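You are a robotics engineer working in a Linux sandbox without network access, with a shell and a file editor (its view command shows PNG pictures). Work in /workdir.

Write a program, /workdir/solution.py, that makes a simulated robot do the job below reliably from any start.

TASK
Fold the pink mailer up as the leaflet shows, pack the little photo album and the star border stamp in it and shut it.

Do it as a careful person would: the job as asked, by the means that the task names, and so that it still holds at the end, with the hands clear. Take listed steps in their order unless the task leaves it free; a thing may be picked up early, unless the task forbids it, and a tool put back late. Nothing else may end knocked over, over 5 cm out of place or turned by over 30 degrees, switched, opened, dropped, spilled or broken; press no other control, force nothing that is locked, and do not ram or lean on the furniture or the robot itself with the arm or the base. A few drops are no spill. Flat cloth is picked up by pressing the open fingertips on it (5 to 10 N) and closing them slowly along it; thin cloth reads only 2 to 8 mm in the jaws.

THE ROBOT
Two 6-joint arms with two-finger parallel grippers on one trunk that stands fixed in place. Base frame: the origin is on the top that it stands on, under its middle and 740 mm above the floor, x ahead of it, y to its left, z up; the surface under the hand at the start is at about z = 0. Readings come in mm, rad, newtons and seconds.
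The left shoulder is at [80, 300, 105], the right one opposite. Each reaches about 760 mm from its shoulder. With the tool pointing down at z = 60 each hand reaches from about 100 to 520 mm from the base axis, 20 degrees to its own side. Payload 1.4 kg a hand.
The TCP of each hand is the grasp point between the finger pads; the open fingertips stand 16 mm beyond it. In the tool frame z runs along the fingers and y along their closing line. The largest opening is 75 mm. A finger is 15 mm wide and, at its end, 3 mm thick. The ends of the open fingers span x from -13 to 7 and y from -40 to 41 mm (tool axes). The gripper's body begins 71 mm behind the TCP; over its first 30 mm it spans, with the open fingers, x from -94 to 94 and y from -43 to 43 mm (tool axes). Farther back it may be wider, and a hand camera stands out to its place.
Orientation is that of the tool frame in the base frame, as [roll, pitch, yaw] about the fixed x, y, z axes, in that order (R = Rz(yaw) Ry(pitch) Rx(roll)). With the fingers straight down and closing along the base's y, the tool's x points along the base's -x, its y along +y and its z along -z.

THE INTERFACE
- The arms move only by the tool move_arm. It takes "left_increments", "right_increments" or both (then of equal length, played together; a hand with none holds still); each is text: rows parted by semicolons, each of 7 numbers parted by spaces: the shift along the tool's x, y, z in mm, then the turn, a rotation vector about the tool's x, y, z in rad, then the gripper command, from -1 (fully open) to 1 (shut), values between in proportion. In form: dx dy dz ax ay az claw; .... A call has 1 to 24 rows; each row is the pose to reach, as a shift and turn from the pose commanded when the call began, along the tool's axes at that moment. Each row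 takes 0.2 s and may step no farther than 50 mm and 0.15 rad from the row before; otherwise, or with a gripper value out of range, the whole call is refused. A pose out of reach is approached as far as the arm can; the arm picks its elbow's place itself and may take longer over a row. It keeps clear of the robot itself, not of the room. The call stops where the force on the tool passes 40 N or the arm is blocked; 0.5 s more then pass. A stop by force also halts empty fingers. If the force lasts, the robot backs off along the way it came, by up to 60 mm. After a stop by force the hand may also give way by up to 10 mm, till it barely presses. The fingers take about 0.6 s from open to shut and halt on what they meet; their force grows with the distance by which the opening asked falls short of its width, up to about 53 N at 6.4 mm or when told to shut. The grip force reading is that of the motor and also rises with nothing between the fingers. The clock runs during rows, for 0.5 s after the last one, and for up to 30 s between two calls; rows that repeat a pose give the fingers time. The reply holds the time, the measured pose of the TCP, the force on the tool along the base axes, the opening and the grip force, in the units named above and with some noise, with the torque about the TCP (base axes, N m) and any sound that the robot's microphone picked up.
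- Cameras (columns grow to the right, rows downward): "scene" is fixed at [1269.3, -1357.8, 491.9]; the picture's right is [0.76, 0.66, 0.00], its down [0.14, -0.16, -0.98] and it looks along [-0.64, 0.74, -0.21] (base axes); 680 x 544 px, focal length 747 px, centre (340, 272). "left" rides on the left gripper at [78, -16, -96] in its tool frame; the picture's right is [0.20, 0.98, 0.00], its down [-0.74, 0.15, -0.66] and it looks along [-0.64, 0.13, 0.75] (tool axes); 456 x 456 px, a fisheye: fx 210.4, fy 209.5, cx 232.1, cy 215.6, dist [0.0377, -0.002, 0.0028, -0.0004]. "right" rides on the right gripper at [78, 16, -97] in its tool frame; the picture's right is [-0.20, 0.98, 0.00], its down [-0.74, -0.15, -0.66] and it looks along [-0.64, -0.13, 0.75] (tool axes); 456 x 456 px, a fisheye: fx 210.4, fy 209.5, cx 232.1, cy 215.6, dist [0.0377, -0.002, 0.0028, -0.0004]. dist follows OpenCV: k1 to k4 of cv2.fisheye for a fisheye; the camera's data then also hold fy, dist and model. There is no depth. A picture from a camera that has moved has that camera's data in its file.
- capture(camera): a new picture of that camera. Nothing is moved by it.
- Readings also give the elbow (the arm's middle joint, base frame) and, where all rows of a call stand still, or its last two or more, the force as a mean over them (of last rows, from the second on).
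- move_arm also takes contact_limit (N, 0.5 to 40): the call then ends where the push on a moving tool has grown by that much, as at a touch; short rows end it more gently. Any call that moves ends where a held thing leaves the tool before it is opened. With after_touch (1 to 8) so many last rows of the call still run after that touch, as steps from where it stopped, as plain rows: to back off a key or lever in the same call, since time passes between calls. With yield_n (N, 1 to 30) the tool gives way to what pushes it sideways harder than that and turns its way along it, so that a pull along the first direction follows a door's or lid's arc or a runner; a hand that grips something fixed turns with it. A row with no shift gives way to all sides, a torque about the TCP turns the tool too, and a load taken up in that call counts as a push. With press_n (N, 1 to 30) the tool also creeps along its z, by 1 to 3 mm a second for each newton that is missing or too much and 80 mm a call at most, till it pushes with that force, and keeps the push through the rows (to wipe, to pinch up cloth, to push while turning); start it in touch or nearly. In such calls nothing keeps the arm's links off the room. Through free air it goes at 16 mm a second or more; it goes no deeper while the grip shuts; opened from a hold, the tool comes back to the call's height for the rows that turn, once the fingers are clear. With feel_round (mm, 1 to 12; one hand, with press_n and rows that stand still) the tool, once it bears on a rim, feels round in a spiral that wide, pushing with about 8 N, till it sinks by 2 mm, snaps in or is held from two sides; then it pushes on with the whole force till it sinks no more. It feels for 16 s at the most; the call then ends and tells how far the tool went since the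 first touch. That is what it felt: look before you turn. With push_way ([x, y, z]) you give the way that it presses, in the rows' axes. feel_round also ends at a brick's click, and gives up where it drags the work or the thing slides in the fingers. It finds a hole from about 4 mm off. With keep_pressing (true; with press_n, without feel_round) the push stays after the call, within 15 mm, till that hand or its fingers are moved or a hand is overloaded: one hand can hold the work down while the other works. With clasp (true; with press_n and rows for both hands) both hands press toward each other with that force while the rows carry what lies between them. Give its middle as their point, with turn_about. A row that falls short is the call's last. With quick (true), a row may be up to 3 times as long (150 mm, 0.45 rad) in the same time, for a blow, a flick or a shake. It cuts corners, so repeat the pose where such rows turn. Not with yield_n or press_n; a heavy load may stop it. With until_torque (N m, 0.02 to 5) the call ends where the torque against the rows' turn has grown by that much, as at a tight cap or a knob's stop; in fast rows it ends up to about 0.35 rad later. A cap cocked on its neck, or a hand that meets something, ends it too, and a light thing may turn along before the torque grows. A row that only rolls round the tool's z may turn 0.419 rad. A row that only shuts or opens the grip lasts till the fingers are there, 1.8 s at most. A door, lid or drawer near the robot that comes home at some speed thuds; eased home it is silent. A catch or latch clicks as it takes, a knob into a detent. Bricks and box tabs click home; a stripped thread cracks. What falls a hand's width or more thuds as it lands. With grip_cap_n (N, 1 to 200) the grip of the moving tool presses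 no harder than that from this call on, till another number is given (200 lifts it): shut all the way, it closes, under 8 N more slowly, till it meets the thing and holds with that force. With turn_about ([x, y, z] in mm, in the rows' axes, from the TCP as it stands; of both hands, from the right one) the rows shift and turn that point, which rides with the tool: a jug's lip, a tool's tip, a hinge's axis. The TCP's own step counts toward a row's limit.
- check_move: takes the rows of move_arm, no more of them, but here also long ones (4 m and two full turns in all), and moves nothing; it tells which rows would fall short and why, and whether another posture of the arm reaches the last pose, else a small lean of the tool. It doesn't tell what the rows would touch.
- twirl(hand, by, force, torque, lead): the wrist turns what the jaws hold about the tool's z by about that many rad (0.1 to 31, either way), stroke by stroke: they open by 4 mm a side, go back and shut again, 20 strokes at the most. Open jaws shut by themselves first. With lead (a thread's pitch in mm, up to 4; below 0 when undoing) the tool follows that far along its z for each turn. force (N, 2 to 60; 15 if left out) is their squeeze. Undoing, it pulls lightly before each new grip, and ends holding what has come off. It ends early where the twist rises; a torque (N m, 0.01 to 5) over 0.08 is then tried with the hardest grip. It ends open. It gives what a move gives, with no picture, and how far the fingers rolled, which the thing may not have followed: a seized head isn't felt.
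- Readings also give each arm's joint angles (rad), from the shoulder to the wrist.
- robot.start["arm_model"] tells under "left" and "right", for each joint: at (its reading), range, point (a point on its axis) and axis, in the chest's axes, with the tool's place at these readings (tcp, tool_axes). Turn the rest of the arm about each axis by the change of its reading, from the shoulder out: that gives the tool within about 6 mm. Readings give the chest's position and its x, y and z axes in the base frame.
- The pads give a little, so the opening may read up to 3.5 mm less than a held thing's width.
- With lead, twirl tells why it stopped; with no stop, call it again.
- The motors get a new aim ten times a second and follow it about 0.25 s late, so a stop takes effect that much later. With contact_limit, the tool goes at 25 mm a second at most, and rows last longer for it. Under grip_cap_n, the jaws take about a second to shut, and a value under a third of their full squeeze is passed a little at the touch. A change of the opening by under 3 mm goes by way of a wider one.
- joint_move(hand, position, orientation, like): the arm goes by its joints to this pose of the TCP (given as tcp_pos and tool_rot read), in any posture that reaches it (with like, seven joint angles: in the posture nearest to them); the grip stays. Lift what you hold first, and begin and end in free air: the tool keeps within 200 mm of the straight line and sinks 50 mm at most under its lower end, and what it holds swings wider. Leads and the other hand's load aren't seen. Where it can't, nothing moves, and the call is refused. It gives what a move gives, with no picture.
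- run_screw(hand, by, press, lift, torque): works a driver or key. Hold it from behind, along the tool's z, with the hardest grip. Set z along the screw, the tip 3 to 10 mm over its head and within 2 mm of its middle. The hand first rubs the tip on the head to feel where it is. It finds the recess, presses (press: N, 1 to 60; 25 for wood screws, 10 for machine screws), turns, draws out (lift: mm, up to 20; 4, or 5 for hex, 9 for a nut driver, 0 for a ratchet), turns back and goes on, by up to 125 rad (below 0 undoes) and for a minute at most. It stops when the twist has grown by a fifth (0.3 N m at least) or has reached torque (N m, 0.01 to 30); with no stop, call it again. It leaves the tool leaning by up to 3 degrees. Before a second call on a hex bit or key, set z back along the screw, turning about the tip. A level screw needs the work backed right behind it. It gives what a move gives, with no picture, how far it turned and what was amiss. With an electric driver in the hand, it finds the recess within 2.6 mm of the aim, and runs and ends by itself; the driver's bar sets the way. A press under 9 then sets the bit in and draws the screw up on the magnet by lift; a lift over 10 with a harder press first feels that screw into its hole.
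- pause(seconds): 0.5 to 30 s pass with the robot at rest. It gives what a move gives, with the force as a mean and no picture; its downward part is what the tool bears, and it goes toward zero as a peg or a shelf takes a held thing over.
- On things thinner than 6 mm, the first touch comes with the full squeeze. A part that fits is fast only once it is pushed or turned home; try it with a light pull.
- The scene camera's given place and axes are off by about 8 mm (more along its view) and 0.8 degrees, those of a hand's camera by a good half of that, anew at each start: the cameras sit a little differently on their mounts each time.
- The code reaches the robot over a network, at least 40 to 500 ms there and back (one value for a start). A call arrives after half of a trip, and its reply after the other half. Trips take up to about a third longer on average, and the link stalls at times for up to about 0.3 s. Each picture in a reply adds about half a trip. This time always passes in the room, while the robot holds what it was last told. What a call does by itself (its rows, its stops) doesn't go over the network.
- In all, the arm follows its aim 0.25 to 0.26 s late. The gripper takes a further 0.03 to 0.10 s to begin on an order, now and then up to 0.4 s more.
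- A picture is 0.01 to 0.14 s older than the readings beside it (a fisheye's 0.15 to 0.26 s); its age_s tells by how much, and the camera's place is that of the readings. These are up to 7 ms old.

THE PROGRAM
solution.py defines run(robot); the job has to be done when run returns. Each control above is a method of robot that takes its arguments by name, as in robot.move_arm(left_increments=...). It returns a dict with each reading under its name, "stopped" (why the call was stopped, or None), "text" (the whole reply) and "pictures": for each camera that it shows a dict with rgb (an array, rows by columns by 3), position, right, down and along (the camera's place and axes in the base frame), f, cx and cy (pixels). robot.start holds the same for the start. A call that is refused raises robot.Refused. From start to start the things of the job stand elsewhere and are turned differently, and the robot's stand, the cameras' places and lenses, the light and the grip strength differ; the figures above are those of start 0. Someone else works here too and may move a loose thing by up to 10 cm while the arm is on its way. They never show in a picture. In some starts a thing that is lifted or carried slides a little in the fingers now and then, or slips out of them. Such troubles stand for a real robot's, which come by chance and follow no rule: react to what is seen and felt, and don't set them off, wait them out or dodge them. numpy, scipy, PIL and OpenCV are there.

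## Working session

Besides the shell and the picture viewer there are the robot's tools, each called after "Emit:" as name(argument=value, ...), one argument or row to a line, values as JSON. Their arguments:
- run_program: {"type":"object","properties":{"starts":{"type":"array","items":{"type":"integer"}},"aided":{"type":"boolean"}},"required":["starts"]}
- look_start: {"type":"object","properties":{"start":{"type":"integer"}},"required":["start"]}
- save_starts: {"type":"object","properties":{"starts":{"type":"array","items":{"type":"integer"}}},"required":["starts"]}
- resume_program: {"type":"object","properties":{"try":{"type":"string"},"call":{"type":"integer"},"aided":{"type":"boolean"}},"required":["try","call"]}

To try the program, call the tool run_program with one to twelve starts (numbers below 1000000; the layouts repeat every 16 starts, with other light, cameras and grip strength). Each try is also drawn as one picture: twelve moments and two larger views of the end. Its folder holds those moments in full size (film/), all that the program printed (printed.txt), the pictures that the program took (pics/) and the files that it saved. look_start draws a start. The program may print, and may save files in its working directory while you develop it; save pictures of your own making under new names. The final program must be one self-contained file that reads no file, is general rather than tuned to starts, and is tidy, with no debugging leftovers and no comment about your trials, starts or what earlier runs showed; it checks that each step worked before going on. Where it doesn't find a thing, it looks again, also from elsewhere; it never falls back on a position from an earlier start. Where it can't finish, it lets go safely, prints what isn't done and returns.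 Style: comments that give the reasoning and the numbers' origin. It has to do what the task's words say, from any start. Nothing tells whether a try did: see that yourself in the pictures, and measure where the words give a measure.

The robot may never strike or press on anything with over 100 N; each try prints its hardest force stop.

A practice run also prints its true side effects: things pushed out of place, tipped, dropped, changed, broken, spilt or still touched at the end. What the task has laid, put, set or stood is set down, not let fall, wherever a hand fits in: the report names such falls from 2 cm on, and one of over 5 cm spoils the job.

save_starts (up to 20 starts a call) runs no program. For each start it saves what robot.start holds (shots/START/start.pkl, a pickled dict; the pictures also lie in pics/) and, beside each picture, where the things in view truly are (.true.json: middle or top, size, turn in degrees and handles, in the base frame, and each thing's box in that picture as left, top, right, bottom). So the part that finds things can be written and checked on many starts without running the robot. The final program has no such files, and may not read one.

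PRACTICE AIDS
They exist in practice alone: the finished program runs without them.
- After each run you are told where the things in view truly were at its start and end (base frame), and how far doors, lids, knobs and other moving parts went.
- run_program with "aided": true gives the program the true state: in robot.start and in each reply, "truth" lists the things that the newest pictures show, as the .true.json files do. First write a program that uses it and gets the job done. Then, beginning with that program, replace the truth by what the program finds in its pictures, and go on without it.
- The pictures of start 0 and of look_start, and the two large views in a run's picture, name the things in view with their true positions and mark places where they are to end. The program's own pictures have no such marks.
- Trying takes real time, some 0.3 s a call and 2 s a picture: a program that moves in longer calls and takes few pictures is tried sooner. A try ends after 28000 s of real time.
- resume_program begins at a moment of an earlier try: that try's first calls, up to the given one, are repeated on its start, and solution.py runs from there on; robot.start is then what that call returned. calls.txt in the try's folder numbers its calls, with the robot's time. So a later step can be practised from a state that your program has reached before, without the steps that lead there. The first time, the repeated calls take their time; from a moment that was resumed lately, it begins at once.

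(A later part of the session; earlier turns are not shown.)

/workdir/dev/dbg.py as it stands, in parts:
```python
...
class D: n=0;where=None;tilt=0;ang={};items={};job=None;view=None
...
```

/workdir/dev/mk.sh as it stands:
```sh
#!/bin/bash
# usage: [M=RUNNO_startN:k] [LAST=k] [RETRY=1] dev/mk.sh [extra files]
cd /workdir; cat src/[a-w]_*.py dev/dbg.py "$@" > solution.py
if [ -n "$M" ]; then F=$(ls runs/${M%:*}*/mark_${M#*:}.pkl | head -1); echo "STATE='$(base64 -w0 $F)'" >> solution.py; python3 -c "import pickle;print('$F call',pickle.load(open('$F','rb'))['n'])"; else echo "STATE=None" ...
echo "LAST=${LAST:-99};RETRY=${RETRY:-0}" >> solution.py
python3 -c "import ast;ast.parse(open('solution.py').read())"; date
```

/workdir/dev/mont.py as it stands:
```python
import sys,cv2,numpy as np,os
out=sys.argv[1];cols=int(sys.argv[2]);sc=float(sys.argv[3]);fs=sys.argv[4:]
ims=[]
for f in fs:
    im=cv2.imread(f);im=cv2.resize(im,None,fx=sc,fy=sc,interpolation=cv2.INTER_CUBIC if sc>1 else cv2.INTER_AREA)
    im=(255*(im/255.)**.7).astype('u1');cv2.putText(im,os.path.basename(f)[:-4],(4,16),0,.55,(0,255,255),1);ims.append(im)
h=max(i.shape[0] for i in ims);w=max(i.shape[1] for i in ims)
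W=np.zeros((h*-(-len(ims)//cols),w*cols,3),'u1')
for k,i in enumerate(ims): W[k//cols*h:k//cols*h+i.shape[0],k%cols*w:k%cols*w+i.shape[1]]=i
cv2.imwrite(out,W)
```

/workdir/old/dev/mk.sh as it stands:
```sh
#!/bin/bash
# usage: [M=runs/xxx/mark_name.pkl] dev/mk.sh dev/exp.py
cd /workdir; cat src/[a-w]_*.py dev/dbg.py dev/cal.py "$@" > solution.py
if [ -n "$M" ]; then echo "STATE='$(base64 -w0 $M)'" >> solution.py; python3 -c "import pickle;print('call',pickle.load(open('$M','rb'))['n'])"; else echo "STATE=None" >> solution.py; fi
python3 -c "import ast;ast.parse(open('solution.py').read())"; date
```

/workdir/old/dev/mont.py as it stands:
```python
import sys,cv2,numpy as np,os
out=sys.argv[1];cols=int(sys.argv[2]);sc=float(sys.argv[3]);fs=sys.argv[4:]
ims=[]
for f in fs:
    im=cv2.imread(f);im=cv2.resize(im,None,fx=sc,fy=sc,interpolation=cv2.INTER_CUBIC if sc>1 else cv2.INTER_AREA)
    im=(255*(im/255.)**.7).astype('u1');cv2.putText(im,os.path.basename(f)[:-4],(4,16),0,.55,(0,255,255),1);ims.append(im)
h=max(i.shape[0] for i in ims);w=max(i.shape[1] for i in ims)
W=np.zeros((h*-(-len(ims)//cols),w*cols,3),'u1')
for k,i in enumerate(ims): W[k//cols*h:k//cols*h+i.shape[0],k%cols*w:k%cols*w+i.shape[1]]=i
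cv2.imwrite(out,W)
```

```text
truly, parts that move: pink mailer right inner wall turns from 90 (shut) to 0 (open) degrees: 0 at the start, 0 to 112.1 on the way, 90 at the end; pink mailer right front ear turns from 90 (shut) to 0 (open) degrees: -0 at the start, -0 to 151.7 on the way, 89.5 at the end; pink mailer left inner wall turns from 90 (shut) to 0 (open) degrees: 0 at the start, 0 to 109.6 on the way, 97.9 at the end; pink mailer right wall top turns from 90 (shut) to 0 (open) degrees: 0 at the start, -0.3 to 99.1 on the way, 89.4 at the end; pink mailer right outer wall turns from 90 (shut) to 0 (open) degrees: -0 at the start, -0 to 90.4 on the way, 89.6 at the end; pink mailer left wall top turns from 90 (shut) to 0 (open) degrees: 0 at the start, 0 to 99.1 on the way, 81.3 at the end; pink mailer left back ear turns from 90 (shut) to 0 (open) degrees: 0 at the start, -44.3 to 147.7 on the way, 89.5 at the end; pink mailer left outer wall turns from 90 (shut) to 0 (open) degrees: -0 at the start, -2 to 90.4 on the way, 89.6 at the end
Trouble: the album isn't between the fingers.
The mailer is folded, packed and shut.

start 52: the program ran to its end; ended at 1196 s after 538 calls; force stops 0; side effects: none; picture: runs/067_start52/film.png
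truly, at the start (base frame, mm): pink mailer middle [256.0, 240.0, 2.0], turned 93.0 degrees; little photo album middle [266.0, -198.0, 10.0], turned 48.0 degrees; pink mailer inside top [252.0, 240.0, 3.0], turned 93.0 degrees; star border stamp middle [156.0, 486.0, 11.0], turned 178.0 degrees; pink mailer front wall middle [343.0, 245.0, 2.0], turned to 0.0 degrees (shut 90.0, open 0.0); pink mailer right front ear middle [336.0, 355.0, 2.0], turned to -0.0 degrees (shut 90.0, open 0.0); pink mailer right outer wall middle [248.0, 360.0, 2.0], turned to -0.0 degrees (shut 90.0, open 0.0); pink mailer left front ear middle [349.0, 135.0, 2.0], turned to -0.0 degrees (shut 90.0, open 0.0); pink mailer right wall top middle [246.0, 394.0, 2.0], turned to 0.0 degrees (shut 90.0, open 0.0); pink mailer right inner wall middle [244.0, 429.0, 2.0], turned to 0.0 degrees (shut 90.0, open 0.0); pink mailer left outer wall middle [263.0, 120.0, 2.0], turned to -0.0 degrees (shut 90.0, open 0.0); pink mailer back wall middle [168.0, 235.0, 2.0], turned to -0.0 degrees (shut 90.0, open 0.0); pink mailer left wall top middle [265.0, 85.0, 2.0], turned to 0.0 degrees (shut 90.0, open 0.0); pink mailer left inner wall middle [267.0, 51.0, 2.0], turned to 0.0 degrees (shut 90.0, open 0.0); pink mailer left back ear middle [176.0, 125.0, 2.0], turned to 0.0 degrees (shut 90.0, open 0.0); pink mailer lid middle [82.0, 229.0, 2.0], turned to -0.0 degrees (shut 90.0, open 0.0)
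truly, at the end (base frame, mm): pink mailer middle [256.0, -2.0, 2.0], turned 73.0 degrees; little photo album middle [255.0, -1.0, 13.0], turned 73.0 degrees; star border stamp middle [253.0, -4.0, 34.0], turned 73.0 degrees; pink mailer right wall top middle [282.0, 80.0, 65.0], turned to 89.9 degrees (shut 90.0, open 0.0); pink mailer left wall top middle [231.0, -83.0, 64.0], turned to 92.6 degrees (shut 90.0, open 0.0); pink mailer right outer wall middle [283.0, 83.0, 33.0], turned to 89.6 degrees (shut 90.0, open 0.0); pink mailer right inner wall middle [281.0, 76.0, 34.0], turned to 89.4 degrees (shut 90.0, open 0.0); pink mailer right lid wing middle [278.0, 70.0, 39.0], turned to 94.3 degrees (shut 90.0, open 0.0); pink mailer left outer wall middle [230.0, -86.0, 33.0], turned to 89.6 degrees (shut 90.0, open 0.0); pink mailer left inner wall middle [232.0, -79.0, 33.0], turned to 86.8 degrees (shut 90.0, open 0.0); pink mailer left lid wing middle [233.0, -73.0, 39.0], turned to 94.9 degrees (shut 90.0, open 0.0); pink mailer lid middle [256.0, -2.0, 62.0], turned to 91.2 degrees (shut 90.0, open 0.0); pink mailer front wall middle [312.0, -19.0, 33.0], turned to 87.4 degrees (shut 90.0, open 0.0); pink mailer tuck flap middle [308.0, -18.0, 32.0], turned to 88.4 degrees (shut 90.0, open 0.0); pink mailer back wall middle [203.0, 15.0, 33.0], turned to 91.2 degrees (shut 90.0, open 0.0)
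truly, parts that move: pink mailer front wall turns from 90 (shut) to 0 (open) degrees: 0 at the start, -5.6 to 106.7 on the way, 87.4 at the end; pink mailer right front ear turns from 90 (shut) to 0 (open) degrees: -0 at the start, -0 to 147.4 on the way, 89.5 at the end; pink mailer right outer wall turns from 90 (shut) to 0 (open) degrees: -0 at the start, -0.1 to 90.4 on the way, 89.6 at the end; pink mailer left front ear turns from 90 (shut) to 0 (open) degrees: -0 at the start, -0 to 150.2 on the way, 89.5 at the end; pink mailer right wall top turns from 90 (shut) to 0 (open) degrees: 0 at the start, -0.4 to 99 on the way, 89.9 at the end; pink mailer right inner wall turns from 90 (shut) to 0 (open) degrees: 0 at the start, -0.1 to 108 on the way, 89.4 at the end; pink mailer left outer wall turns from 90 (shut) to 0 (open) degrees: -0 at the start, -1.6 to 90.4 on the way, 89.6 at the end; pink mailer back wall turns from 90 (shut) to 0 (open) degrees: -0 at the start, -0.2 to 150.6 on the way, 91.2 at the end
Trouble: the album isn't between the fingers.
The mailer is folded, packed and shut.

start 53: the program ran to its end; ended at 930 s after 466 calls; force stops 0; side effects: none; picture: runs/067_start53/film.png
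truly, at the start (base frame, mm): pink mailer middle [170.0, 29.0, 2.0], turned 101.0 degrees; little photo album middle [253.0, -409.0, 10.0], turned 131.0 degrees; pink mailer inside top [167.0, 28.0, 3.0], turned 101.0 degrees; star border stamp middle [274.0, 353.0, 11.0], turned -29.0 degrees; pink mailer right front ear middle [235.0, 153.0, 2.0], turned to -0.0 degrees (shut 90.0, open 0.0); pink mailer right inner wall middle [135.0, 215.0, 2.0], turned to 0.0 degrees (shut 90.0, open 0.0); pink mailer right wall top middle [141.0, 181.0, 2.0], turned to 0.0 degrees (shut 90.0, open 0.0); pink mailer front wall middle [257.0, 45.0, 2.0], turned to 0.0 degrees (shut 90.0, open 0.0); pink mailer right outer wall middle [148.0, 147.0, 2.0], turned to -0.0 degrees (shut 90.0, open 0.0); pink mailer left inner wall middle [206.0, -157.0, 2.0], turned to 0.0 degrees (shut 90.0, open 0.0); pink mailer left wall top middle [200.0, -123.0, 2.0], turned to 0.0 degrees (shut 90.0, open 0.0); pink mailer right back ear middle [65.0, 121.0, 2.0], turned to 0.0 degrees (shut 90.0, open 0.0); pink mailer left front ear middle [276.0, -63.0, 2.0], turned to -0.0 degrees (shut 90.0, open 0.0); pink mailer left outer wall middle [193.0, -89.0, 2.0], turned to -0.0 degrees (shut 90.0, open 0.0); pink mailer left back ear middle [106.0, -95.0, 2.0], turned to 0.0 degrees (shut 90.0, open 0.0); pink mailer back wall middle [84.0, 12.0, 2.0], turned to -0.0 degrees (shut 90.0, open 0.0)
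truly, at the end (base frame, mm): pink mailer middle [297.0, -10.0, 2.0], turned 73.0 degrees; little photo album middle [295.0, -9.0, 13.0], turned -107.0 degrees; star border stamp middle [297.0, -10.0, 34.0], turned -107.0 degrees; pink mailer left wall top middle [272.0, -91.0, 65.0], turned to 85.0 degrees (shut 90.0, open 0.0); pink mailer right wall top middle [322.0, 72.0, 65.0], turned to 89.2 degrees (shut 90.0, open 0.0); pink mailer left front ear middle [303.0, -101.0, 33.0], turned to 89.5 degrees (shut 90.0, open 0.0); pink mailer left outer wall middle [271.0, -94.0, 33.0], turned to 89.6 degrees (shut 90.0, open 0.0); pink mailer right outer wall middle [323.0, 75.0, 33.0], turned to 89.6 degrees (shut 90.0, open 0.0); pink mailer left inner wall middle [273.0, -88.0, 34.0], turned to 94.3 degrees (shut 90.0, open 0.0); pink mailer left lid wing middle [274.0, -81.0, 39.0], turned to 94.9 degrees (shut 90.0, open 0.0); pink mailer right inner wall middle [321.0, 68.0, 34.0], turned to 90.1 degrees (shut 90.0, open 0.0); pink mailer right lid wing middle [318.0, 62.0, 39.0], turned to 95.0 degrees (shut 90.0, open 0.0); pink mailer front wall middle [352.0, -27.0, 33.0], turned to 87.1 degrees (shut 90.0, open 0.0); pink mailer lid middle [296.0, -10.0, 62.0], turned to 91.2 degrees (shut 90.0, open 0.0); pink mailer tuck flap middle [348.0, -26.0, 32.0], turned to 88.4 degrees (shut 90.0, open 0.0); pink mailer back wall middle [243.0, 7.0, 33.0], turned to 91.2 degrees (shut 90.0, open 0.0)
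truly, parts that move: pink mailer right front ear turns from 90 (shut) to 0 (open) degrees: -0 at the start, -0 to 150.7 on the way, 89.5 at the end; pink mailer right inner wall turns from 90 (shut) to 0 (open) degrees: 0 at the start, -0.1 to 108.6 on the way, 90.1 at the end; pink mailer right wall top turns from 90 (shut) to 0 (open) degrees: 0 at the start, -0.3 to 96.9 on the way, 89.2 at the end; pink mailer front wall turns from 90 (shut) to 0 (open) degrees: 0 at the start, -5.4 to 108.1 on the way, 87.1 at the end; pink mailer right outer wall turns from 90 (shut) to 0 (open) degrees: -0 at the start, -0.3 to 90.4 on the way, 89.6 at the end; pink mailer left inner wall turns from 90 (shut) to 0 (open) degrees: 0 at the start, 0 to 113 on the way, 94.3 at the end; pink mailer left wall top turns from 90 (shut) to 0 (open) degrees: 0 at the start, -0.1 to 99 on the way, 85 at the end; pink mailer right back ear turns from 90 (shut) to 0 (open) degrees: 0 at the start, -33.3 to 148.6 on the way, 89.5 at the end
Trouble: the pictures of the blank don't agree.
The mailer is folded, packed and shut.

start 54: the program ran to its end; ended at 960 s after 482 calls; force stops 0; side effects: none; picture: runs/067_start54/film.png
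truly, at the start (base frame, mm): pink mailer middle [246.0, -171.0, 2.0], turned 80.0 degrees; little photo album middle [334.0, -546.0, 10.0], turned -24.0 degrees; pink mailer inside top [242.0, -171.0, 3.0], turned 80.0 degrees; star border stamp middle [223.0, 124.0, 11.0], turned -39.0 degrees; pink mailer left inner wall middle [214.0, -358.0, 2.0], turned to 0.0 degrees (shut 90.0, open 0.0); pink mailer left wall top middle [220.0, -324.0, 2.0], turned to 0.0 degrees (shut 90.0, open 0.0); pink mailer left outer wall middle [226.0, -289.0, 2.0], turned to -0.0 degrees (shut 90.0, open 0.0); pink mailer left back ear middle [142.0, -265.0, 2.0], turned to 0.0 degrees (shut 90.0, open 0.0); pink mailer left front ear middle [313.0, -294.0, 2.0], turned to -0.0 degrees (shut 90.0, open 0.0); pink mailer right inner wall middle [279.0, 15.0, 2.0], turned to 0.0 degrees (shut 90.0, open 0.0); pink mailer left lid wing middle [57.0, -240.0, 2.0], turned to 0.0 degrees (shut 90.0, open 0.0); pink mailer right wall top middle [273.0, -19.0, 2.0], turned to 0.0 degrees (shut 90.0, open 0.0); pink mailer right outer wall middle [267.0, -53.0, 2.0], turned to -0.0 degrees (shut 90.0, open 0.0); pink mailer right front ear middle [350.0, -78.0, 2.0], turned to -0.0 degrees (shut 90.0, open 0.0); pink mailer back wall middle [159.0, -156.0, 2.0], turned to -0.0 degrees (shut 90.0, open 0.0); pink mailer front wall middle [332.0, -186.0, 2.0], turned to 0.0 degrees (shut 90.0, open 0.0)
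truly, at the end (base frame, mm): pink mailer middle [266.0, 4.0, 2.0], turned 74.0 degrees; little photo album middle [264.0, 11.0, 13.0], turned 73.0 degrees; star border stamp middle [263.0, 6.0, 34.0], turned -106.0 degrees; pink mailer right wall top middle [289.0, 86.0, 65.0], turned to 87.8 degrees (shut 90.0, open 0.0); pink mailer left wall top middle [242.0, -78.0, 65.0], turned to 85.3 degrees (shut 90.0, open 0.0); pink mailer right outer wall middle [290.0, 89.0, 33.0], turned to 89.6 degrees (shut 90.0, open 0.0); pink mailer right inner wall middle [288.0, 82.0, 34.0], turned to 91.6 degrees (shut 90.0, open 0.0); pink mailer right lid wing middle [286.0, 77.0, 39.0], turned to 94.1 degrees (shut 90.0, open 0.0); pink mailer left outer wall middle [241.0, -81.0, 33.0], turned to 89.6 degrees (shut 90.0, open 0.0); pink mailer left inner wall middle [243.0, -74.0, 34.0], turned to 94.1 degrees (shut 90.0, open 0.0); pink mailer left lid wing middle [244.0, -67.0, 39.0], turned to 95.8 degrees (shut 90.0, open 0.0); pink mailer lid middle [265.0, 4.0, 62.0], turned to 91.4 degrees (shut 90.0, open 0.0); pink mailer front wall middle [321.0, -12.0, 33.0], turned to 87.4 degrees (shut 90.0, open 0.0); pink mailer tuck flap middle [318.0, -11.0, 32.0], turned to 88.2 degrees (shut 90.0, open 0.0); pink mailer back wall middle [212.0, 20.0, 33.0], turned to 91.0 degrees (shut 90.0, open 0.0)
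truly, parts that move: pink mailer left inner wall turns from 90 (shut) to 0 (open) degrees: 0 at the start, 0 to 113.4 on the way, 94.1 at the end; pink mailer left wall top turns from 90 (shut) to 0 (open) degrees: 0 at the start, -0.1 to 99.2 on the way, 85.3 at the end; pink mailer left outer wall turns from 90 (shut) to 0 (open) degrees: -0 at the start, -1.7 to 90.4 on the way, 89.6 at the end; pink mailer left back ear turns from 90 (shut) to 0 (open) degrees: 0 at the start, -32.3 to 149.3 on the way, 89.5 at the end; pink mailer left front ear turns from 90 (shut) to 0 (open) degrees: -0 at the start, -0 to 145.4 on the way, 89.5 at the end; pink mailer right inner wall turns from 90 (shut) to 0 (open) degrees: 0 at the start, -0.2 to 110.2 on the way, 91.6 at the end; pink mailer left lid wing turns from 90 (shut) to 0 (open) degrees: 0 at the start, 0 to 161.7 on the way, 95.8 at the end; pink mailer right wall top turns from 90 (shut) to 0 (open) degrees: 0 at the start, -0.4 to 99 on the way, 87.8 at the end
The mailer is folded, packed and shut.

start 55: the program ran to its end; ended at 905 s after 443 calls; force stops 0; side effects: none; picture: runs/067_start55/film.png
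truly, at the start (base frame, mm): pink mailer middle [187.0, 49.0, 2.0], turned 111.0 degrees; little photo album middle [185.0, -390.0, 10.0], turned -99.0 degrees; pink mailer inside top [183.0, 47.0, 3.0], turned 111.0 degrees; star border stamp middle [189.0, 399.0, 11.0], turned -89.0 degrees; pink mailer right inner wall middle [118.0, 225.0, 2.0], turned to 0.0 degrees (shut 90.0, open 0.0); pink mailer left inner wall middle [256.0, -127.0, 2.0], turned to 0.0 degrees (shut 90.0, open 0.0); pink mailer right front ear middle [227.0, 183.0, 2.0], turned to -0.0 degrees (shut 90.0, open 0.0); pink mailer right wall top middle [130.0, 193.0, 2.0], turned to 0.0 degrees (shut 90.0, open 0.0); pink mailer left wall top middle [243.0, -95.0, 2.0], turned to 0.0 degrees (shut 90.0, open 0.0); pink mailer right outer wall middle [143.0, 161.0, 2.0], turned to -0.0 degrees (shut 90.0, open 0.0); pink mailer left outer wall middle [231.0, -63.0, 2.0], turned to -0.0 degrees (shut 90.0, open 0.0); pink mailer left back ear middle [146.0, -85.0, 2.0], turned to 0.0 degrees (shut 90.0, open 0.0); pink mailer left lid wing middle [61.0, -108.0, 2.0], turned to 0.0 degrees (shut 90.0, open 0.0); pink mailer right back ear middle [66.0, 120.0, 2.0], turned to 0.0 degrees (shut 90.0, open 0.0); pink mailer left front ear middle [308.0, -22.0, 2.0], turned to -0.0 degrees (shut 90.0, open 0.0); pink mailer front wall middle [268.0, 81.0, 2.0], turned to 0.0 degrees (shut 90.0, open 0.0)
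truly, at the end (base frame, mm): pink mailer middle [270.0, 2.0, 2.0], turned 74.0 degrees; little photo album middle [270.0, 3.0, 13.0], turned 74.0 degrees; star border stamp middle [270.0, 3.0, 34.0], turned 73.0 degrees; pink mailer right wall top middle [294.0, 84.0, 65.0], turned to 89.3 degrees (shut 90.0, open 0.0); pink mailer left wall top middle [247.0, -79.0, 65.0], turned to 85.5 degrees (shut 90.0, open 0.0); pink mailer right outer wall middle [295.0, 88.0, 33.0], turned to 89.6 degrees (shut 90.0, open 0.0); pink mailer right lid wing middle [290.0, 75.0, 39.0], turned to 94.4 degrees (shut 90.0, open 0.0); pink mailer left outer wall middle [246.0, -83.0, 33.0], turned to 89.6 degrees (shut 90.0, open 0.0); pink mailer left inner wall middle [248.0, -76.0, 34.0], turned to 93.8 degrees (shut 90.0, open 0.0); pink mailer left lid wing middle [249.0, -69.0, 39.0], turned to 96.0 degrees (shut 90.0, open 0.0); pink mailer lid middle [270.0, 3.0, 62.0], turned to 91.2 degrees (shut 90.0, open 0.0); pink mailer front wall middle [326.0, -14.0, 33.0], turned to 86.6 degrees (shut 90.0, open 0.0); pink mailer tuck flap middle [322.0, -12.0, 32.0], turned to 88.4 degrees (shut 90.0, open 0.0); pink mailer back wall middle [217.0, 18.0, 33.0], turned to 91.2 degrees (shut 90.0, open 0.0)
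truly, parts that move: pink mailer right inner wall turns from 90 (shut) to 0 (open) degrees: 0 at the start, 0 to 107.9 on the way, 90.1 at the end; pink mailer left inner wall turns from 90 (shut) to 0 (open) degrees: 0 at the start, 0 to 109.3 on the way, 93.8 at the end; pink mailer right front ear turns from 90 (shut) to 0 (open) degrees: -0 at the start, -0 to 148.6 on the way, 89.5 at the end; pink mailer right wall top turns from 90 (shut) to 0 (open) degrees: 0 at the start, -0.3 to 99.1 on the way, 89.3 at the end; pink mailer left wall top turns from 90 (shut) to 0 (open) degrees: 0 at the start, 0 to 98.9 on the way, 85.5 at the end; pink mailer right outer wall turns from 90 (shut) to 0 (open) degrees: -0 at the start, -0 to 90.4 on the way, 89.6 at the end; pink mailer left outer wall turns from 90 (shut) to 0 (open) degrees: -0 at the start, -1.6 to 90.4 on the way, 89.6 at the end; pink mailer left back ear turns from 90 (shut) to 0 (open) degrees: 0 at the start, -42.1 to 148.7 on the way, 89.5 at the end
The mailer is folded, packed and shut.

start 56: the program ran to its end; ended at 964 s after 477 calls; force stops 0; side effects: none; picture: runs/067_start56/film.png
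truly, at the start (base frame, mm): pink mailer middle [295.0, -117.0, 2.0], turned 69.0 degrees; little photo album middle [102.0, -598.0, 10.0], turned -101.0 degrees; pink mailer inside top [291.0, -115.0, 3.0], turned 69.0 degrees; star border stamp middle [251.0, 150.0, 11.0], turned -120.0 degrees; pink mailer left front ear middle [336.0, -251.0, 2.0], turned to -0.0 degrees (shut 90.0, open 0.0); pink mailer front wall middle [377.0, -149.0, 2.0], turned to 0.0 degrees (shut 90.0, open 0.0); pink mailer left outer wall middle [251.0, -228.0, 2.0], turned to -0.0 degrees (shut 90.0, open 0.0); pink mailer left wall top middle [238.0, -261.0, 2.0], turned to 0.0 degrees (shut 90.0, open 0.0); pink mailer left inner wall middle [226.0, -293.0, 2.0], turned to 0.0 degrees (shut 90.0, open 0.0); pink mailer right inner wall middle [364.0, 59.0, 2.0], turned to 0.0 degrees (shut 90.0, open 0.0); pink mailer left back ear middle [174.0, -187.0, 2.0], turned to 0.0 degrees (shut 90.0, open 0.0); pink mailer right front ear middle [416.0, -46.0, 2.0], turned to -0.0 degrees (shut 90.0, open 0.0); pink mailer right wall top middle [352.0, 27.0, 2.0], turned to 0.0 degrees (shut 90.0, open 0.0); pink mailer back wall middle [213.0, -85.0, 2.0], turned to -0.0 degrees (shut 90.0, open 0.0); pink mailer right outer wall middle [339.0, -5.0, 2.0], turned to -0.0 degrees (shut 90.0, open 0.0); pink mailer right back ear middle [255.0, 17.0, 2.0], turned to 0.0 degrees (shut 90.0, open 0.0)
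truly, at the end (base frame, mm): pink mailer middle [277.0, 3.0, 2.0], turned 74.0 degrees; little photo album middle [275.0, 1.0, 13.0], turned 73.0 degrees; star border stamp middle [279.0, 1.0, 34.0], turned -107.0 degrees; pink mailer right wall top middle [301.0, 85.0, 65.0], turned to 85.1 degrees (shut 90.0, open 0.0); pink mailer left wall top middle [253.0, -79.0, 65.0], turned to 85.5 degrees (shut 90.0, open 0.0); pink mailer right outer wall middle [302.0, 88.0, 33.0], turned to 89.6 degrees (shut 90.0, open 0.0); pink mailer right inner wall middle [300.0, 81.0, 34.0], turned to 94.2 degrees (shut 90.0, open 0.0); pink mailer right lid wing middle [297.0, 75.0, 39.0], turned to 94.2 degrees (shut 90.0, open 0.0); pink mailer left outer wall middle [252.0, -82.0, 33.0], turned to 89.6 degrees (shut 90.0, open 0.0); pink mailer left inner wall middle [254.0, -75.0, 34.0], turned to 93.9 degrees (shut 90.0, open 0.0); pink mailer left lid wing middle [255.0, -69.0, 39.0], turned to 94.8 degrees (shut 90.0, open 0.0); pink mailer front wall middle [333.0, -13.0, 33.0], turned to 87.2 degrees (shut 90.0, open 0.0); pink mailer lid middle [277.0, 3.0, 62.0], turned to 91.2 degrees (shut 90.0, open 0.0); pink mailer tuck flap middle [329.0, -12.0, 32.0], turned to 88.4 degrees (shut 90.0, open 0.0); pink mailer back wall middle [223.0, 18.0, 33.0], turned to 91.2 degrees (shut 90.0, open 0.0)
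truly, parts that move: pink mailer left front ear turns from 90 (shut) to 0 (open) degrees: -0 at the start, -0 to 150.8 on the way, 89.5 at the end; pink mailer front wall turns from 90 (shut) to 0 (open) degrees: 0 at the start, -4.3 to 107.6 on the way, 87.2 at the end; pink mailer left outer wall turns from 90 (shut) to 0 (open) degrees: -0 at the start, -1.6 to 90.4 on the way, 89.6 at the end; pink mailer left wall top turns from 90 (shut) to 0 (open) degrees: 0 at the start, 0 to 99.1 on the way, 85.5 at the end; pink mailer left inner wall turns from 90 (shut) to 0 (open) degrees: 0 at the start, 0 to 108.7 on the way, 93.9 at the end; pink mailer right inner wall turns from 90 (shut) to 0 (open) degrees: 0 at the start, 0 to 111.2 on the way, 94.2 at the end; pink mailer left back ear turns from 90 (shut) to 0 (open) degrees: 0 at the start, -35.3 to 147.3 on the way, 89.5 at the end; pink mailer right front ear turns from 90 (shut) to 0 (open) degrees: -0 at the start, -0 to 148.4 on the way, 89.5 at the end
The mailer is folded, packed and shut.

start 57: the program ran to its end; ended at 872 s after 411 calls; force stops 0; side effects: swap box flap is still touched; swap box left side is still touched; swap box left roll is still touched; swap box left inner is still touched; picture: runs/067_start57/film.png
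truly, at the start (base frame, mm): pink mailer middle [245.0, 202.0, 2.0], turned 128.0 degrees; little photo album middle [215.0, -214.0, 10.0], turned -5.0 degrees; pink mailer inside top [242.0, 199.0, 3.0], turned 128.0 degrees; star border stamp middle [284.0, 495.0, 11.0], turned -146.0 degrees; pink mailer right inner wall middle [129.0, 352.0, 2.0], turned to 0.0 degrees (shut 90.0, open 0.0); pink mailer right wall top middle [150.0, 325.0, 2.0], turned to 0.0 degrees (shut 90.0, open 0.0); pink mailer right front ear middle [246.0, 342.0, 2.0], turned to -0.0 degrees (shut 90.0, open 0.0); pink mailer right outer wall middle [172.0, 297.0, 2.0], turned to -0.0 degrees (shut 90.0, open 0.0); pink mailer right back ear middle [109.0, 236.0, 2.0], turned to 0.0 degrees (shut 90.0, open 0.0); pink mailer front wall middle [314.0, 255.0, 2.0], turned to 0.0 degrees (shut 90.0, open 0.0); pink mailer left inner wall middle [360.0, 52.0, 2.0], turned to 0.0 degrees (shut 90.0, open 0.0); pink mailer left wall top middle [339.0, 79.0, 2.0], turned to 0.0 degrees (shut 90.0, open 0.0); pink mailer right lid wing middle [45.0, 175.0, 2.0], turned to 0.0 degrees (shut 90.0, open 0.0); pink mailer left lid wing middle [167.0, 16.0, 2.0], turned to 0.0 degrees (shut 90.0, open 0.0); pink mailer left back ear middle [243.0, 62.0, 2.0], turned to 0.0 degrees (shut 90.0, open 0.0); pink mailer back wall middle [175.0, 148.0, 2.0], turned to -0.0 degrees (shut 90.0, open 0.0)
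truly, at the end (base frame, mm): pink mailer middle [196.0, -235.0, 2.0], turned 92.0 degrees; little photo album middle [230.0, -352.0, 10.0], turned 7.0 degrees; pink mailer inside top [192.0, -235.0, 3.0], turned 92.0 degrees; star border stamp middle [284.0, 495.0, 11.0], turned -146.0 degrees; pink mailer left inner wall middle [198.0, -297.0, 61.0], turned to 127.0 degrees (shut 90.0, open 0.0); pink mailer left wall top middle [199.0, -325.0, 68.0], turned to -18.6 degrees (shut 90.0, open 0.0); pink mailer left outer wall middle [199.0, -324.0, 33.0], turned to 89.4 degrees (shut 90.0, open 0.0); pink mailer left back ear middle [163.0, -322.0, 35.0], turned to 89.4 degrees (shut 90.0, open 0.0); pink mailer left front ear middle [251.0, -294.0, 32.0], turned to 162.5 degrees (shut 90.0, open 0.0); pink mailer back wall middle [135.0, -237.0, 33.0], turned to 81.9 degrees (shut 90.0, open 0.0); pink mailer front wall middle [257.0, -233.0, 32.0], turned to 81.8 degrees (shut 90.0, open 0.0); pink mailer left lid wing middle [126.0, -338.0, 119.0], turned to 3.9 degrees (shut 90.0, open 0.0); pink mailer lid middle [121.0, -238.0, 118.0], turned to -1.9 degrees (shut 90.0, open 0.0); pink mailer tuck flap middle [106.0, -239.0, 199.0], turned to -1.5 degrees (shut 90.0, open 0.0); pink mailer right front ear middle [252.0, -123.0, 31.0], turned to 0.2 degrees (shut 90.0, open 0.0); pink mailer right back ear middle [126.0, -128.0, 31.0], turned to -10.8 degrees (shut 90.0, open 0.0)
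truly, parts that move: pink mailer right inner wall turns from 90 (shut) to 0 (open) degrees: 0 at the start, 0 to 1 on the way, 0.7 at the end; pink mailer right wall top turns from 90 (shut) to 0 (open) degrees: 0 at the start, -0.3 to 1.2 on the way, 0.8 at the end; pink mailer right front ear turns from 90 (shut) to 0 (open) degrees: -0 at the start, -0 to 0.9 on the way, 0.2 at the end; pink mailer right outer wall turns from 90 (shut) to 0 (open) degrees: -0 at the start, -0 to 2.7 on the way, 1.2 at the end; pink mailer right back ear turns from 90 (shut) to 0 (open) degrees: 0 at the start, -45.6 to 0.3 on the way, -10.8 at the end; pink mailer front wall turns from 90 (shut) to 0 (open) degrees: 0 at the start, -6.2 to 107.7 on the way, 81.8 at the end; pink mailer left inner wall turns from 90 (shut) to 0 (open) degrees: 0 at the start, -13.6 to 138.3 on the way, 127 at the end; pink mailer left wall top turns from 90 (shut) to 0 (open) degrees: 0 at the start, -19.1 to 65.2 on the way, -18.6 at the end
Trouble: the tabs haven't clicked.
Trouble: the tabs haven't clicked.
Trouble: the tabs haven't clicked.
Trouble: the tabs haven't clicked.
Trouble: the mailer doesn't look as it should.
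Trouble: the mailer doesn't look as it should.
Trouble: the mailer doesn't look as it should.
Trouble: the mailer doesn't look as it should.
Stopped, as the album isn't between the fingers. Not done: fold and lock the right wall; fold the left ears in; fold and lock the left wall; pack the album; pack the stamp; fold the right wing; fold the left wing; shut the lid.

start 58: the program ran to its end; ended at 1007 s after 476 calls; force stops 0; side effects: none; picture: runs/067_start58/film.png
truly, at the start (base frame, mm): pink mailer middle [304.0, -202.0, 2.0], turned 99.0 degrees; little photo album middle [218.0, -629.0, 10.0], turned -162.0 degrees; pink mailer inside top [300.0, -203.0, 3.0], turned 99.0 degrees; star border stamp middle [324.0, 240.0, 11.0], turned 154.0 degrees; pink mailer left front ear middle [406.0, -298.0, 2.0], turned to -0.0 degrees (shut 90.0, open 0.0); pink mailer left outer wall middle [322.0, -321.0, 2.0], turned to -0.0 degrees (shut 90.0, open 0.0); pink mailer left wall top middle [327.0, -355.0, 2.0], turned to 0.0 degrees (shut 90.0, open 0.0); pink mailer front wall middle [390.0, -189.0, 2.0], turned to 0.0 degrees (shut 90.0, open 0.0); pink mailer left inner wall middle [332.0, -389.0, 2.0], turned to 0.0 degrees (shut 90.0, open 0.0); pink mailer left back ear middle [234.0, -324.0, 2.0], turned to 0.0 degrees (shut 90.0, open 0.0); pink mailer back wall middle [217.0, -215.0, 2.0], turned to -0.0 degrees (shut 90.0, open 0.0); pink mailer right front ear middle [373.0, -80.0, 2.0], turned to -0.0 degrees (shut 90.0, open 0.0); pink mailer right outer wall middle [286.0, -83.0, 2.0], turned to -0.0 degrees (shut 90.0, open 0.0); pink mailer left lid wing middle [146.0, -327.0, 2.0], turned to 0.0 degrees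 (shut 90.0, open 0.0); pink mailer right back ear middle [202.0, -106.0, 2.0], turned to 0.0 degrees (shut 90.0, open 0.0); pink mailer right wall top middle [281.0, -49.0, 2.0], turned to 0.0 degrees (shut 90.0, open 0.0)
truly, at the end (base frame, mm): pink mailer middle [261.0, 6.0, 2.0], turned 75.0 degrees; little photo album middle [258.0, 7.0, 13.0], turned -106.0 degrees; star border stamp middle [260.0, 2.0, 34.0], turned 75.0 degrees; pink mailer right wall top middle [283.0, 88.0, 65.0], turned to 89.4 degrees (shut 90.0, open 0.0); pink mailer right outer wall middle [284.0, 91.0, 33.0], turned to 89.6 degrees (shut 90.0, open 0.0); pink mailer left wall top middle [238.0, -76.0, 65.0], turned to 86.9 degrees (shut 90.0, open 0.0); pink mailer right inner wall middle [282.0, 84.0, 34.0], turned to 89.9 degrees (shut 90.0, open 0.0); pink mailer right lid wing middle [280.0, 79.0, 39.0], turned to 94.0 degrees (shut 90.0, open 0.0); pink mailer left outer wall middle [237.0, -80.0, 33.0], turned to 89.6 degrees (shut 90.0, open 0.0); pink mailer left inner wall middle [239.0, -73.0, 34.0], turned to 92.5 degrees (shut 90.0, open 0.0); pink mailer left lid wing middle [240.0, -66.0, 39.0], turned to 94.8 degrees (shut 90.0, open 0.0); pink mailer lid middle [261.0, 6.0, 62.0], turned to 91.2 degrees (shut 90.0, open 0.0); pink mailer front wall middle [316.0, -9.0, 33.0], turned to 87.8 degrees (shut 90.0, open 0.0); pink mailer tuck flap middle [313.0, -8.0, 32.0], turned to 88.4 degrees (shut 90.0, open 0.0); pink mailer back wall middle [207.0, 21.0, 33.0], turned to 91.2 degrees (shut 90.0, open 0.0)
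truly, parts that move: pink mailer left front ear turns from 90 (shut) to 0 (open) degrees: -0 at the start, -0 to 145.3 on the way, 89.5 at the end; pink mailer left outer wall turns from 90 (shut) to 0 (open) degrees: -0 at the start, -1.8 to 90.4 on the way, 89.6 at the end; pink mailer left wall top turns from 90 (shut) to 0 (open) degrees: 0 at the start, 0 to 99.2 on the way, 86.9 at the end; pink mailer front wall turns from 90 (shut) to 0 (open) degrees: 0 at the start, -4 to 107.7 on the way, 87.8 at the end; pink mailer left inner wall turns from 90 (shut) to 0 (open) degrees: 0 at the start, 0 to 111.6 on the way, 92.5 at the end; pink mailer left back ear turns from 90 (shut) to 0 (open) degrees: 0 at the start, -30.8 to 147.7 on the way, 89.5 at the end; pink mailer back wall turns from 90 (shut) to 0 (open) degrees: -0 at the start, -0.1 to 148.9 on the way, 91.2 at the end; pink mailer right front ear turns from 90 (shut) to 0 (open) degrees: -0 at the start, -0 to 149.3 on the way, 89.5 at the end
The mailer is folded, packed and shut.
```

```bash
cd /workdir && mkdir -p keep && cp solution.py keep/sol_067.py && ls runs/067_start57 runs/067_start57/pics | tr '\n' ' ' | cut -c1-3000; sed -n '225,330p' runs/067_start57/calls.txt | awk '{printf "%s:%s:%s ",$1,$2,substr($4,1,4)}'
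```

```text
runs/067_start57: calls.txt film film.png pics printed.txt solution.py  runs/067_start57/pics: 000_left.json 000_left.png 000_right.json 000_right.png 000_scene.json 000_scene.png 006_left.json 006_left.png 007_right.json 007_right.png 011_left.json 011_left.png 014_left.json 014_left.png 016_left.json 016_left.png 019_left.json 019_left.png 022_left.json 022_left.png 027_right.json 027_right.png 030_right.json 030_right.png 032_right.json 032_right.png 035_right.json 035_right.png 038_right.json 038_right.png 044_right.json 044_right.png 047_right.json 047_right.png 051_right.json 051_right.png 078_left.json 078_left.png 083_left.json 083_left.png 095_left.json 095_left.png 107_left.json 107_left.png 109_left.json 109_left.png 112_left.json 112_left.png 114_left.json 114_left.png 116_left.json 116_left.png 119_left.json 119_left.png 121_left.json 121_left.png 123_left.json 123_left.png 126_left.json 126_left.png 128_left.json 128_left.png 130_left.json 130_left.png 132_left.json 132_left.png 135_left.json 135_left.png 137_left.json 137_left.png 143_left.json 143_left.png 148_right.json 148_right.png 150_right.json 150_right.png 153_right.json 153_right.png 155_right.json 155_right.png 157_right.json 157_right.png 159_right.json 159_right.png 162_right.json 162_right.png 164_right.json 164_right.png 166_right.json 166_right.png 168_right.json 168_right.png 171_right.json 171_right.png 173_right.json 173_right.png 175_right.json 175_right.png 181_right.json 181_right.png 187_right.json 187_right.png 197_right.json 197_right.png 208_right.json 208_right.png 218_right.json 218_right.png 229_right.json 229_right.png 231_right.json 231_right.png 238_left.json 238_left.png 254_right.json 254_right.png 257_left.json 257_left.png 268_right.json 268_right.png 279_right.json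 279_right.png 282_left.json 282_left.png 290_right.json 290_right.png 302_right.json 302_right.png 304_right.json 304_right.png 313_right.json 313_right.png 337_left.json 337_left.png 344_right.json 344_right.png 365_left.json 365_left.png 372_right.json 372_right.png 395_left.json 395_left.png 403_right.json 403_right.png 423_left.json 423_left.png 425_left.json 425_left.png 427_left.json 427_left.png 429_left.json 429_left.png 433_left.json 433_left.png 435_left.json 435_left.png 437_left.json 437_left.png 439_left.json 439_left.png 443_left.json 443_left.png 445_left.json 445_left.png 447_left.json 447_left.png 449_left.json 449_left.png 454_left.json 454_left.png 456_left.json 456_left.png 458_left.json 458_left.png 460_left.json 460_left.png 
225:439.0:move 226:441.2:move 227:441.6:capt 228:446.6:move 229:450.5:move 230:452.8:move 231:465.7:paus 232:470.3:move 233:472.4:move 234:474.2:move 235:476.3:move 236:478.6:move 237:479.0:capt 238:481.9:move 239:484.2:move 240:484.5:capt 241:487.6:move 242:491.4:move 243:492.6:move 244:494.4:move 245:495.7:move 246:497.8:move 247:498.1:capt 248:503.9:move 249:507.9:move 250:516.9:paus 251:519.0:move 252:523.3:move 253:528.0:move 254:536.9:paus 255:539.0:move 256:540.9:move 257:543.0:move 258:543.4:capt 259:545.6:move 260:546.0:capt 261:550.7:move 262:552.2:move 263:553.8:move 264:555.4:move 265:560.5:move 266:564.6:move 267:566.7:move 268:567.0:capt 269:571.3:move 270:572.6:move 271:574.6:move 272:578.7:move 273:581.6:move 274:585.5:move 275:587.9:move 276:590.1:move 277:592.2:move 278:594.1:move 279:596.6:move 280:598.8:move 281:600.6:move 282:603.2:move 283:605.3:move 284:607.6:move 285:610.1:move 286:612.2:move 287:614.4:move 288:619.7:move 289:621.8:move 290:622.2:capt 291:625.3:move 292:628.6:move 293:630.0:move 294:631.7:move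 295:633.0:move 296:635.2:move 297:635.5:capt 298:641.7:move 299:643.2:move 300:644.8:move 301:647.2:move 302:649.5:move 303:651.5:move 304:653.4:move 305:655.9:move 306:657.9:move 307:659.8:move 308:662.3:move 309:664.4:move 310:666.9:move 311:669.3:move 312:671.5:move 313:674.0:move 314:679.2:move 315:681.3:move 316:681.6:capt 317:684.8:move 318:688.6:move 319:690.1:move 320:692.0:move 321:693.2:move 322:695.4:move 323:695.8:capt 324:701.9:move 325:703.4:move 326:705.3:move 327:707.2:move 328:709.5:move 329:711.5:move 330:713.9:move 
```

View /workdir/runs/067_start57/film.png

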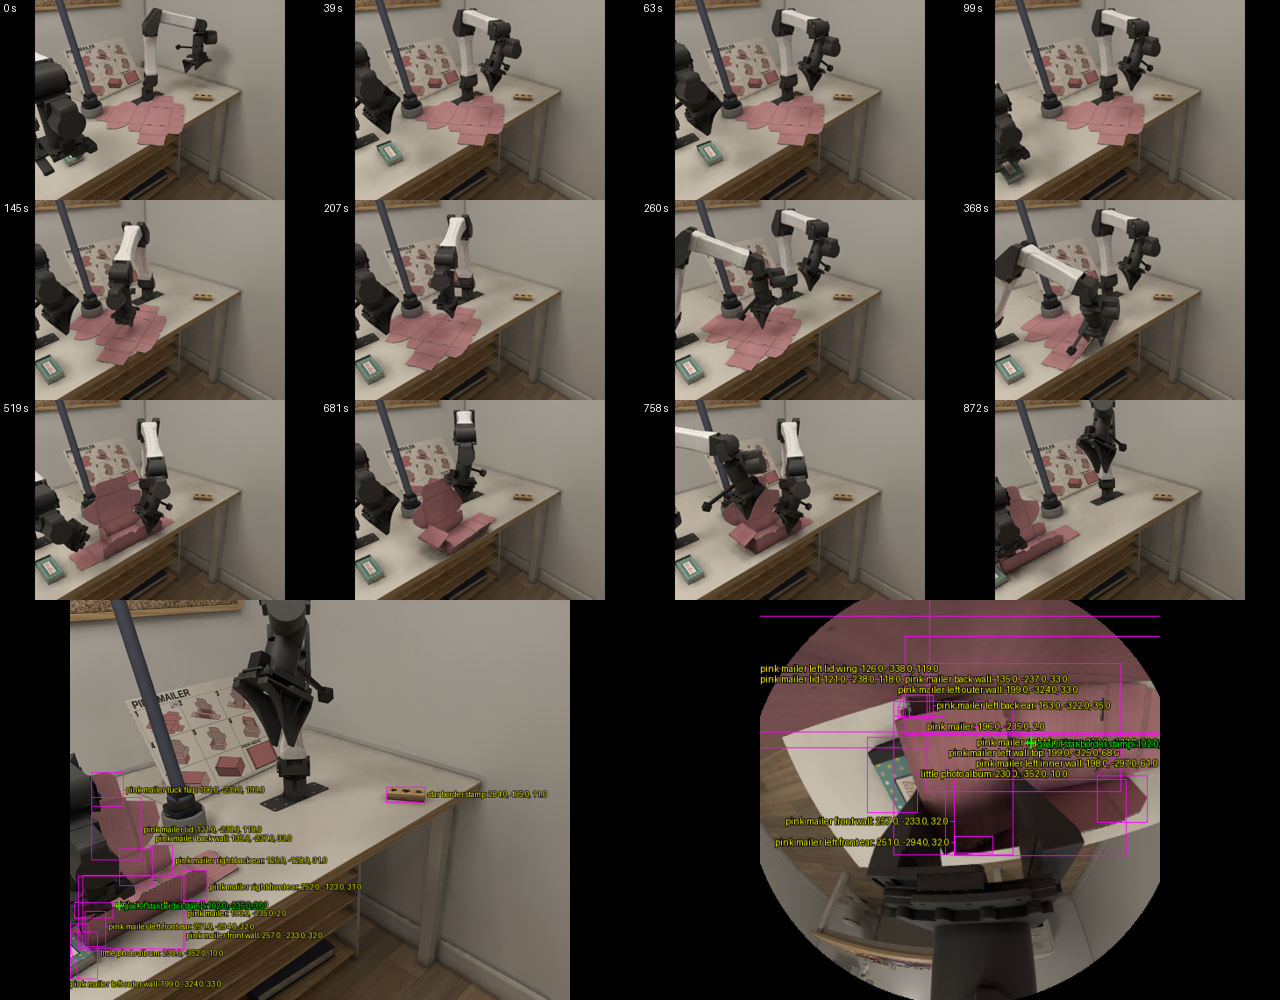

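```bash
cd /workdir/runs/067_start57/pics && python3 /workdir/dev/mont.py /tmp/m.png 3 1.2 290_right.png 304_right.png 313_right.png 337_left.png 344_right.png 372_right.png
```

```text
(no output)
```

View /tmp/m.png

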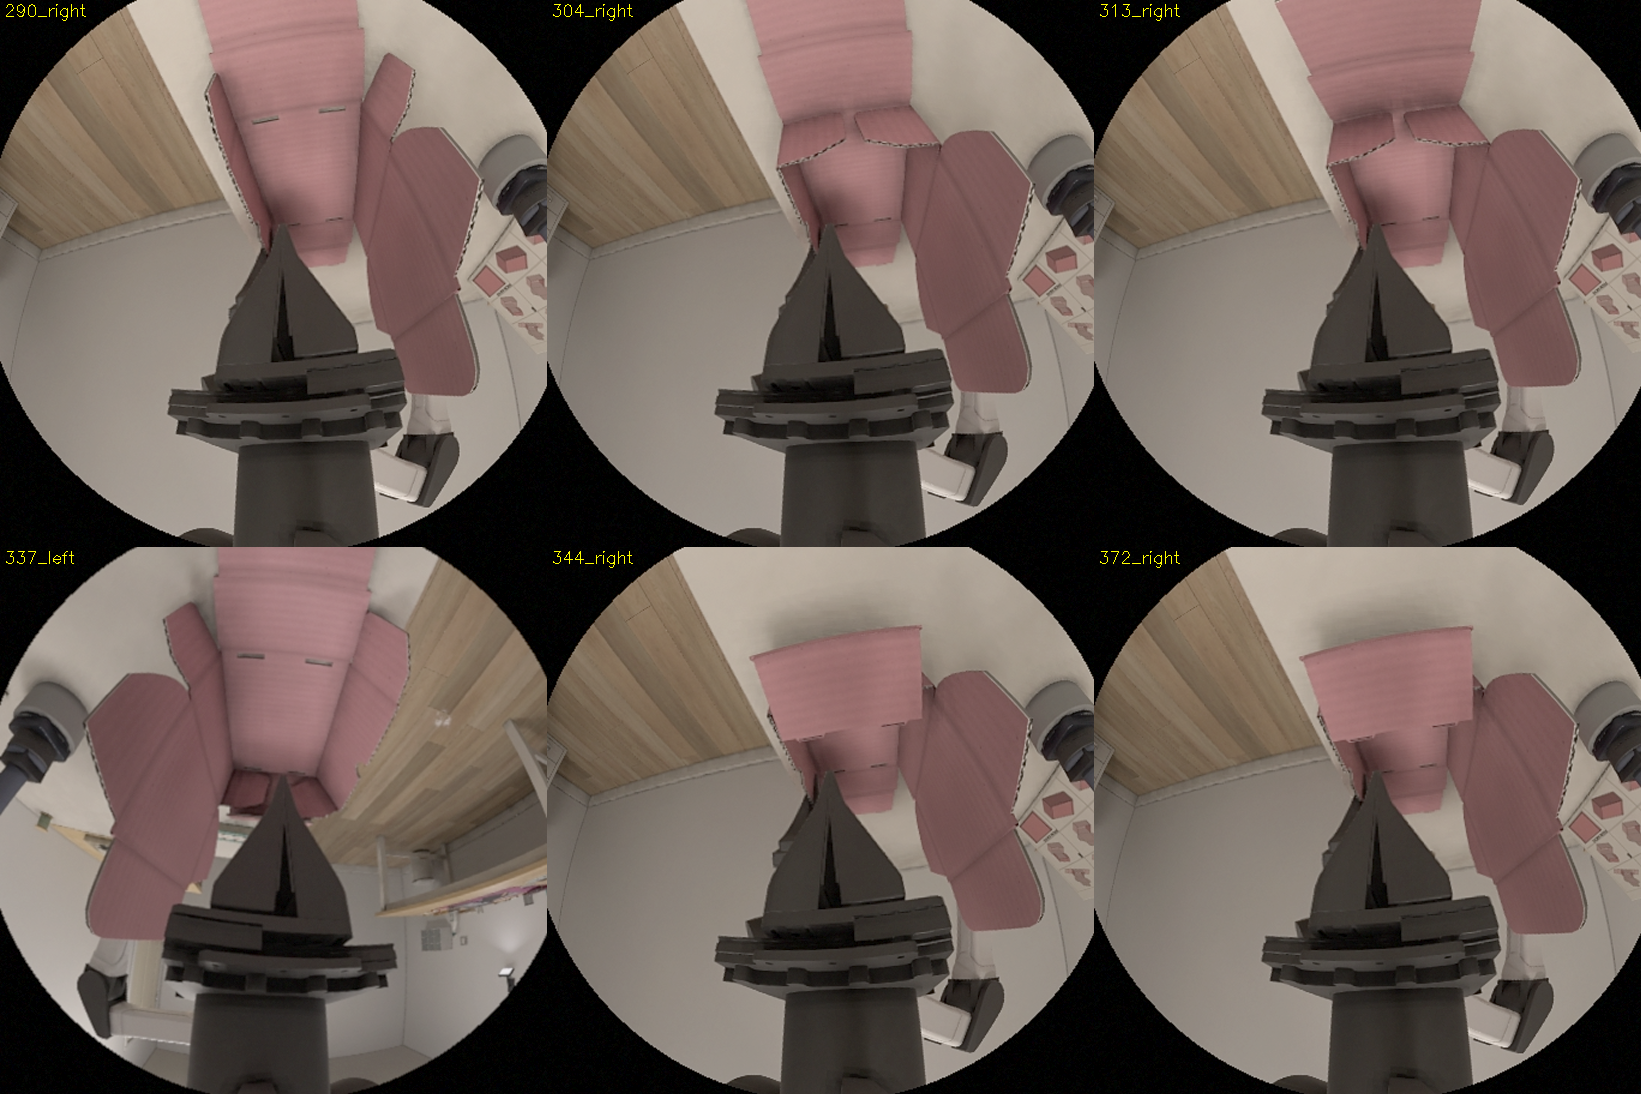

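```bash
cd /workdir && cat > dev/x.py <<'E'
D.trace=['roll_over','latch','nudge_back','pin_front','raise_side']
E
LAST=9 dev/mk.sh dev/x.py
```

```text
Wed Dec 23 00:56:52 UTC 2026
```

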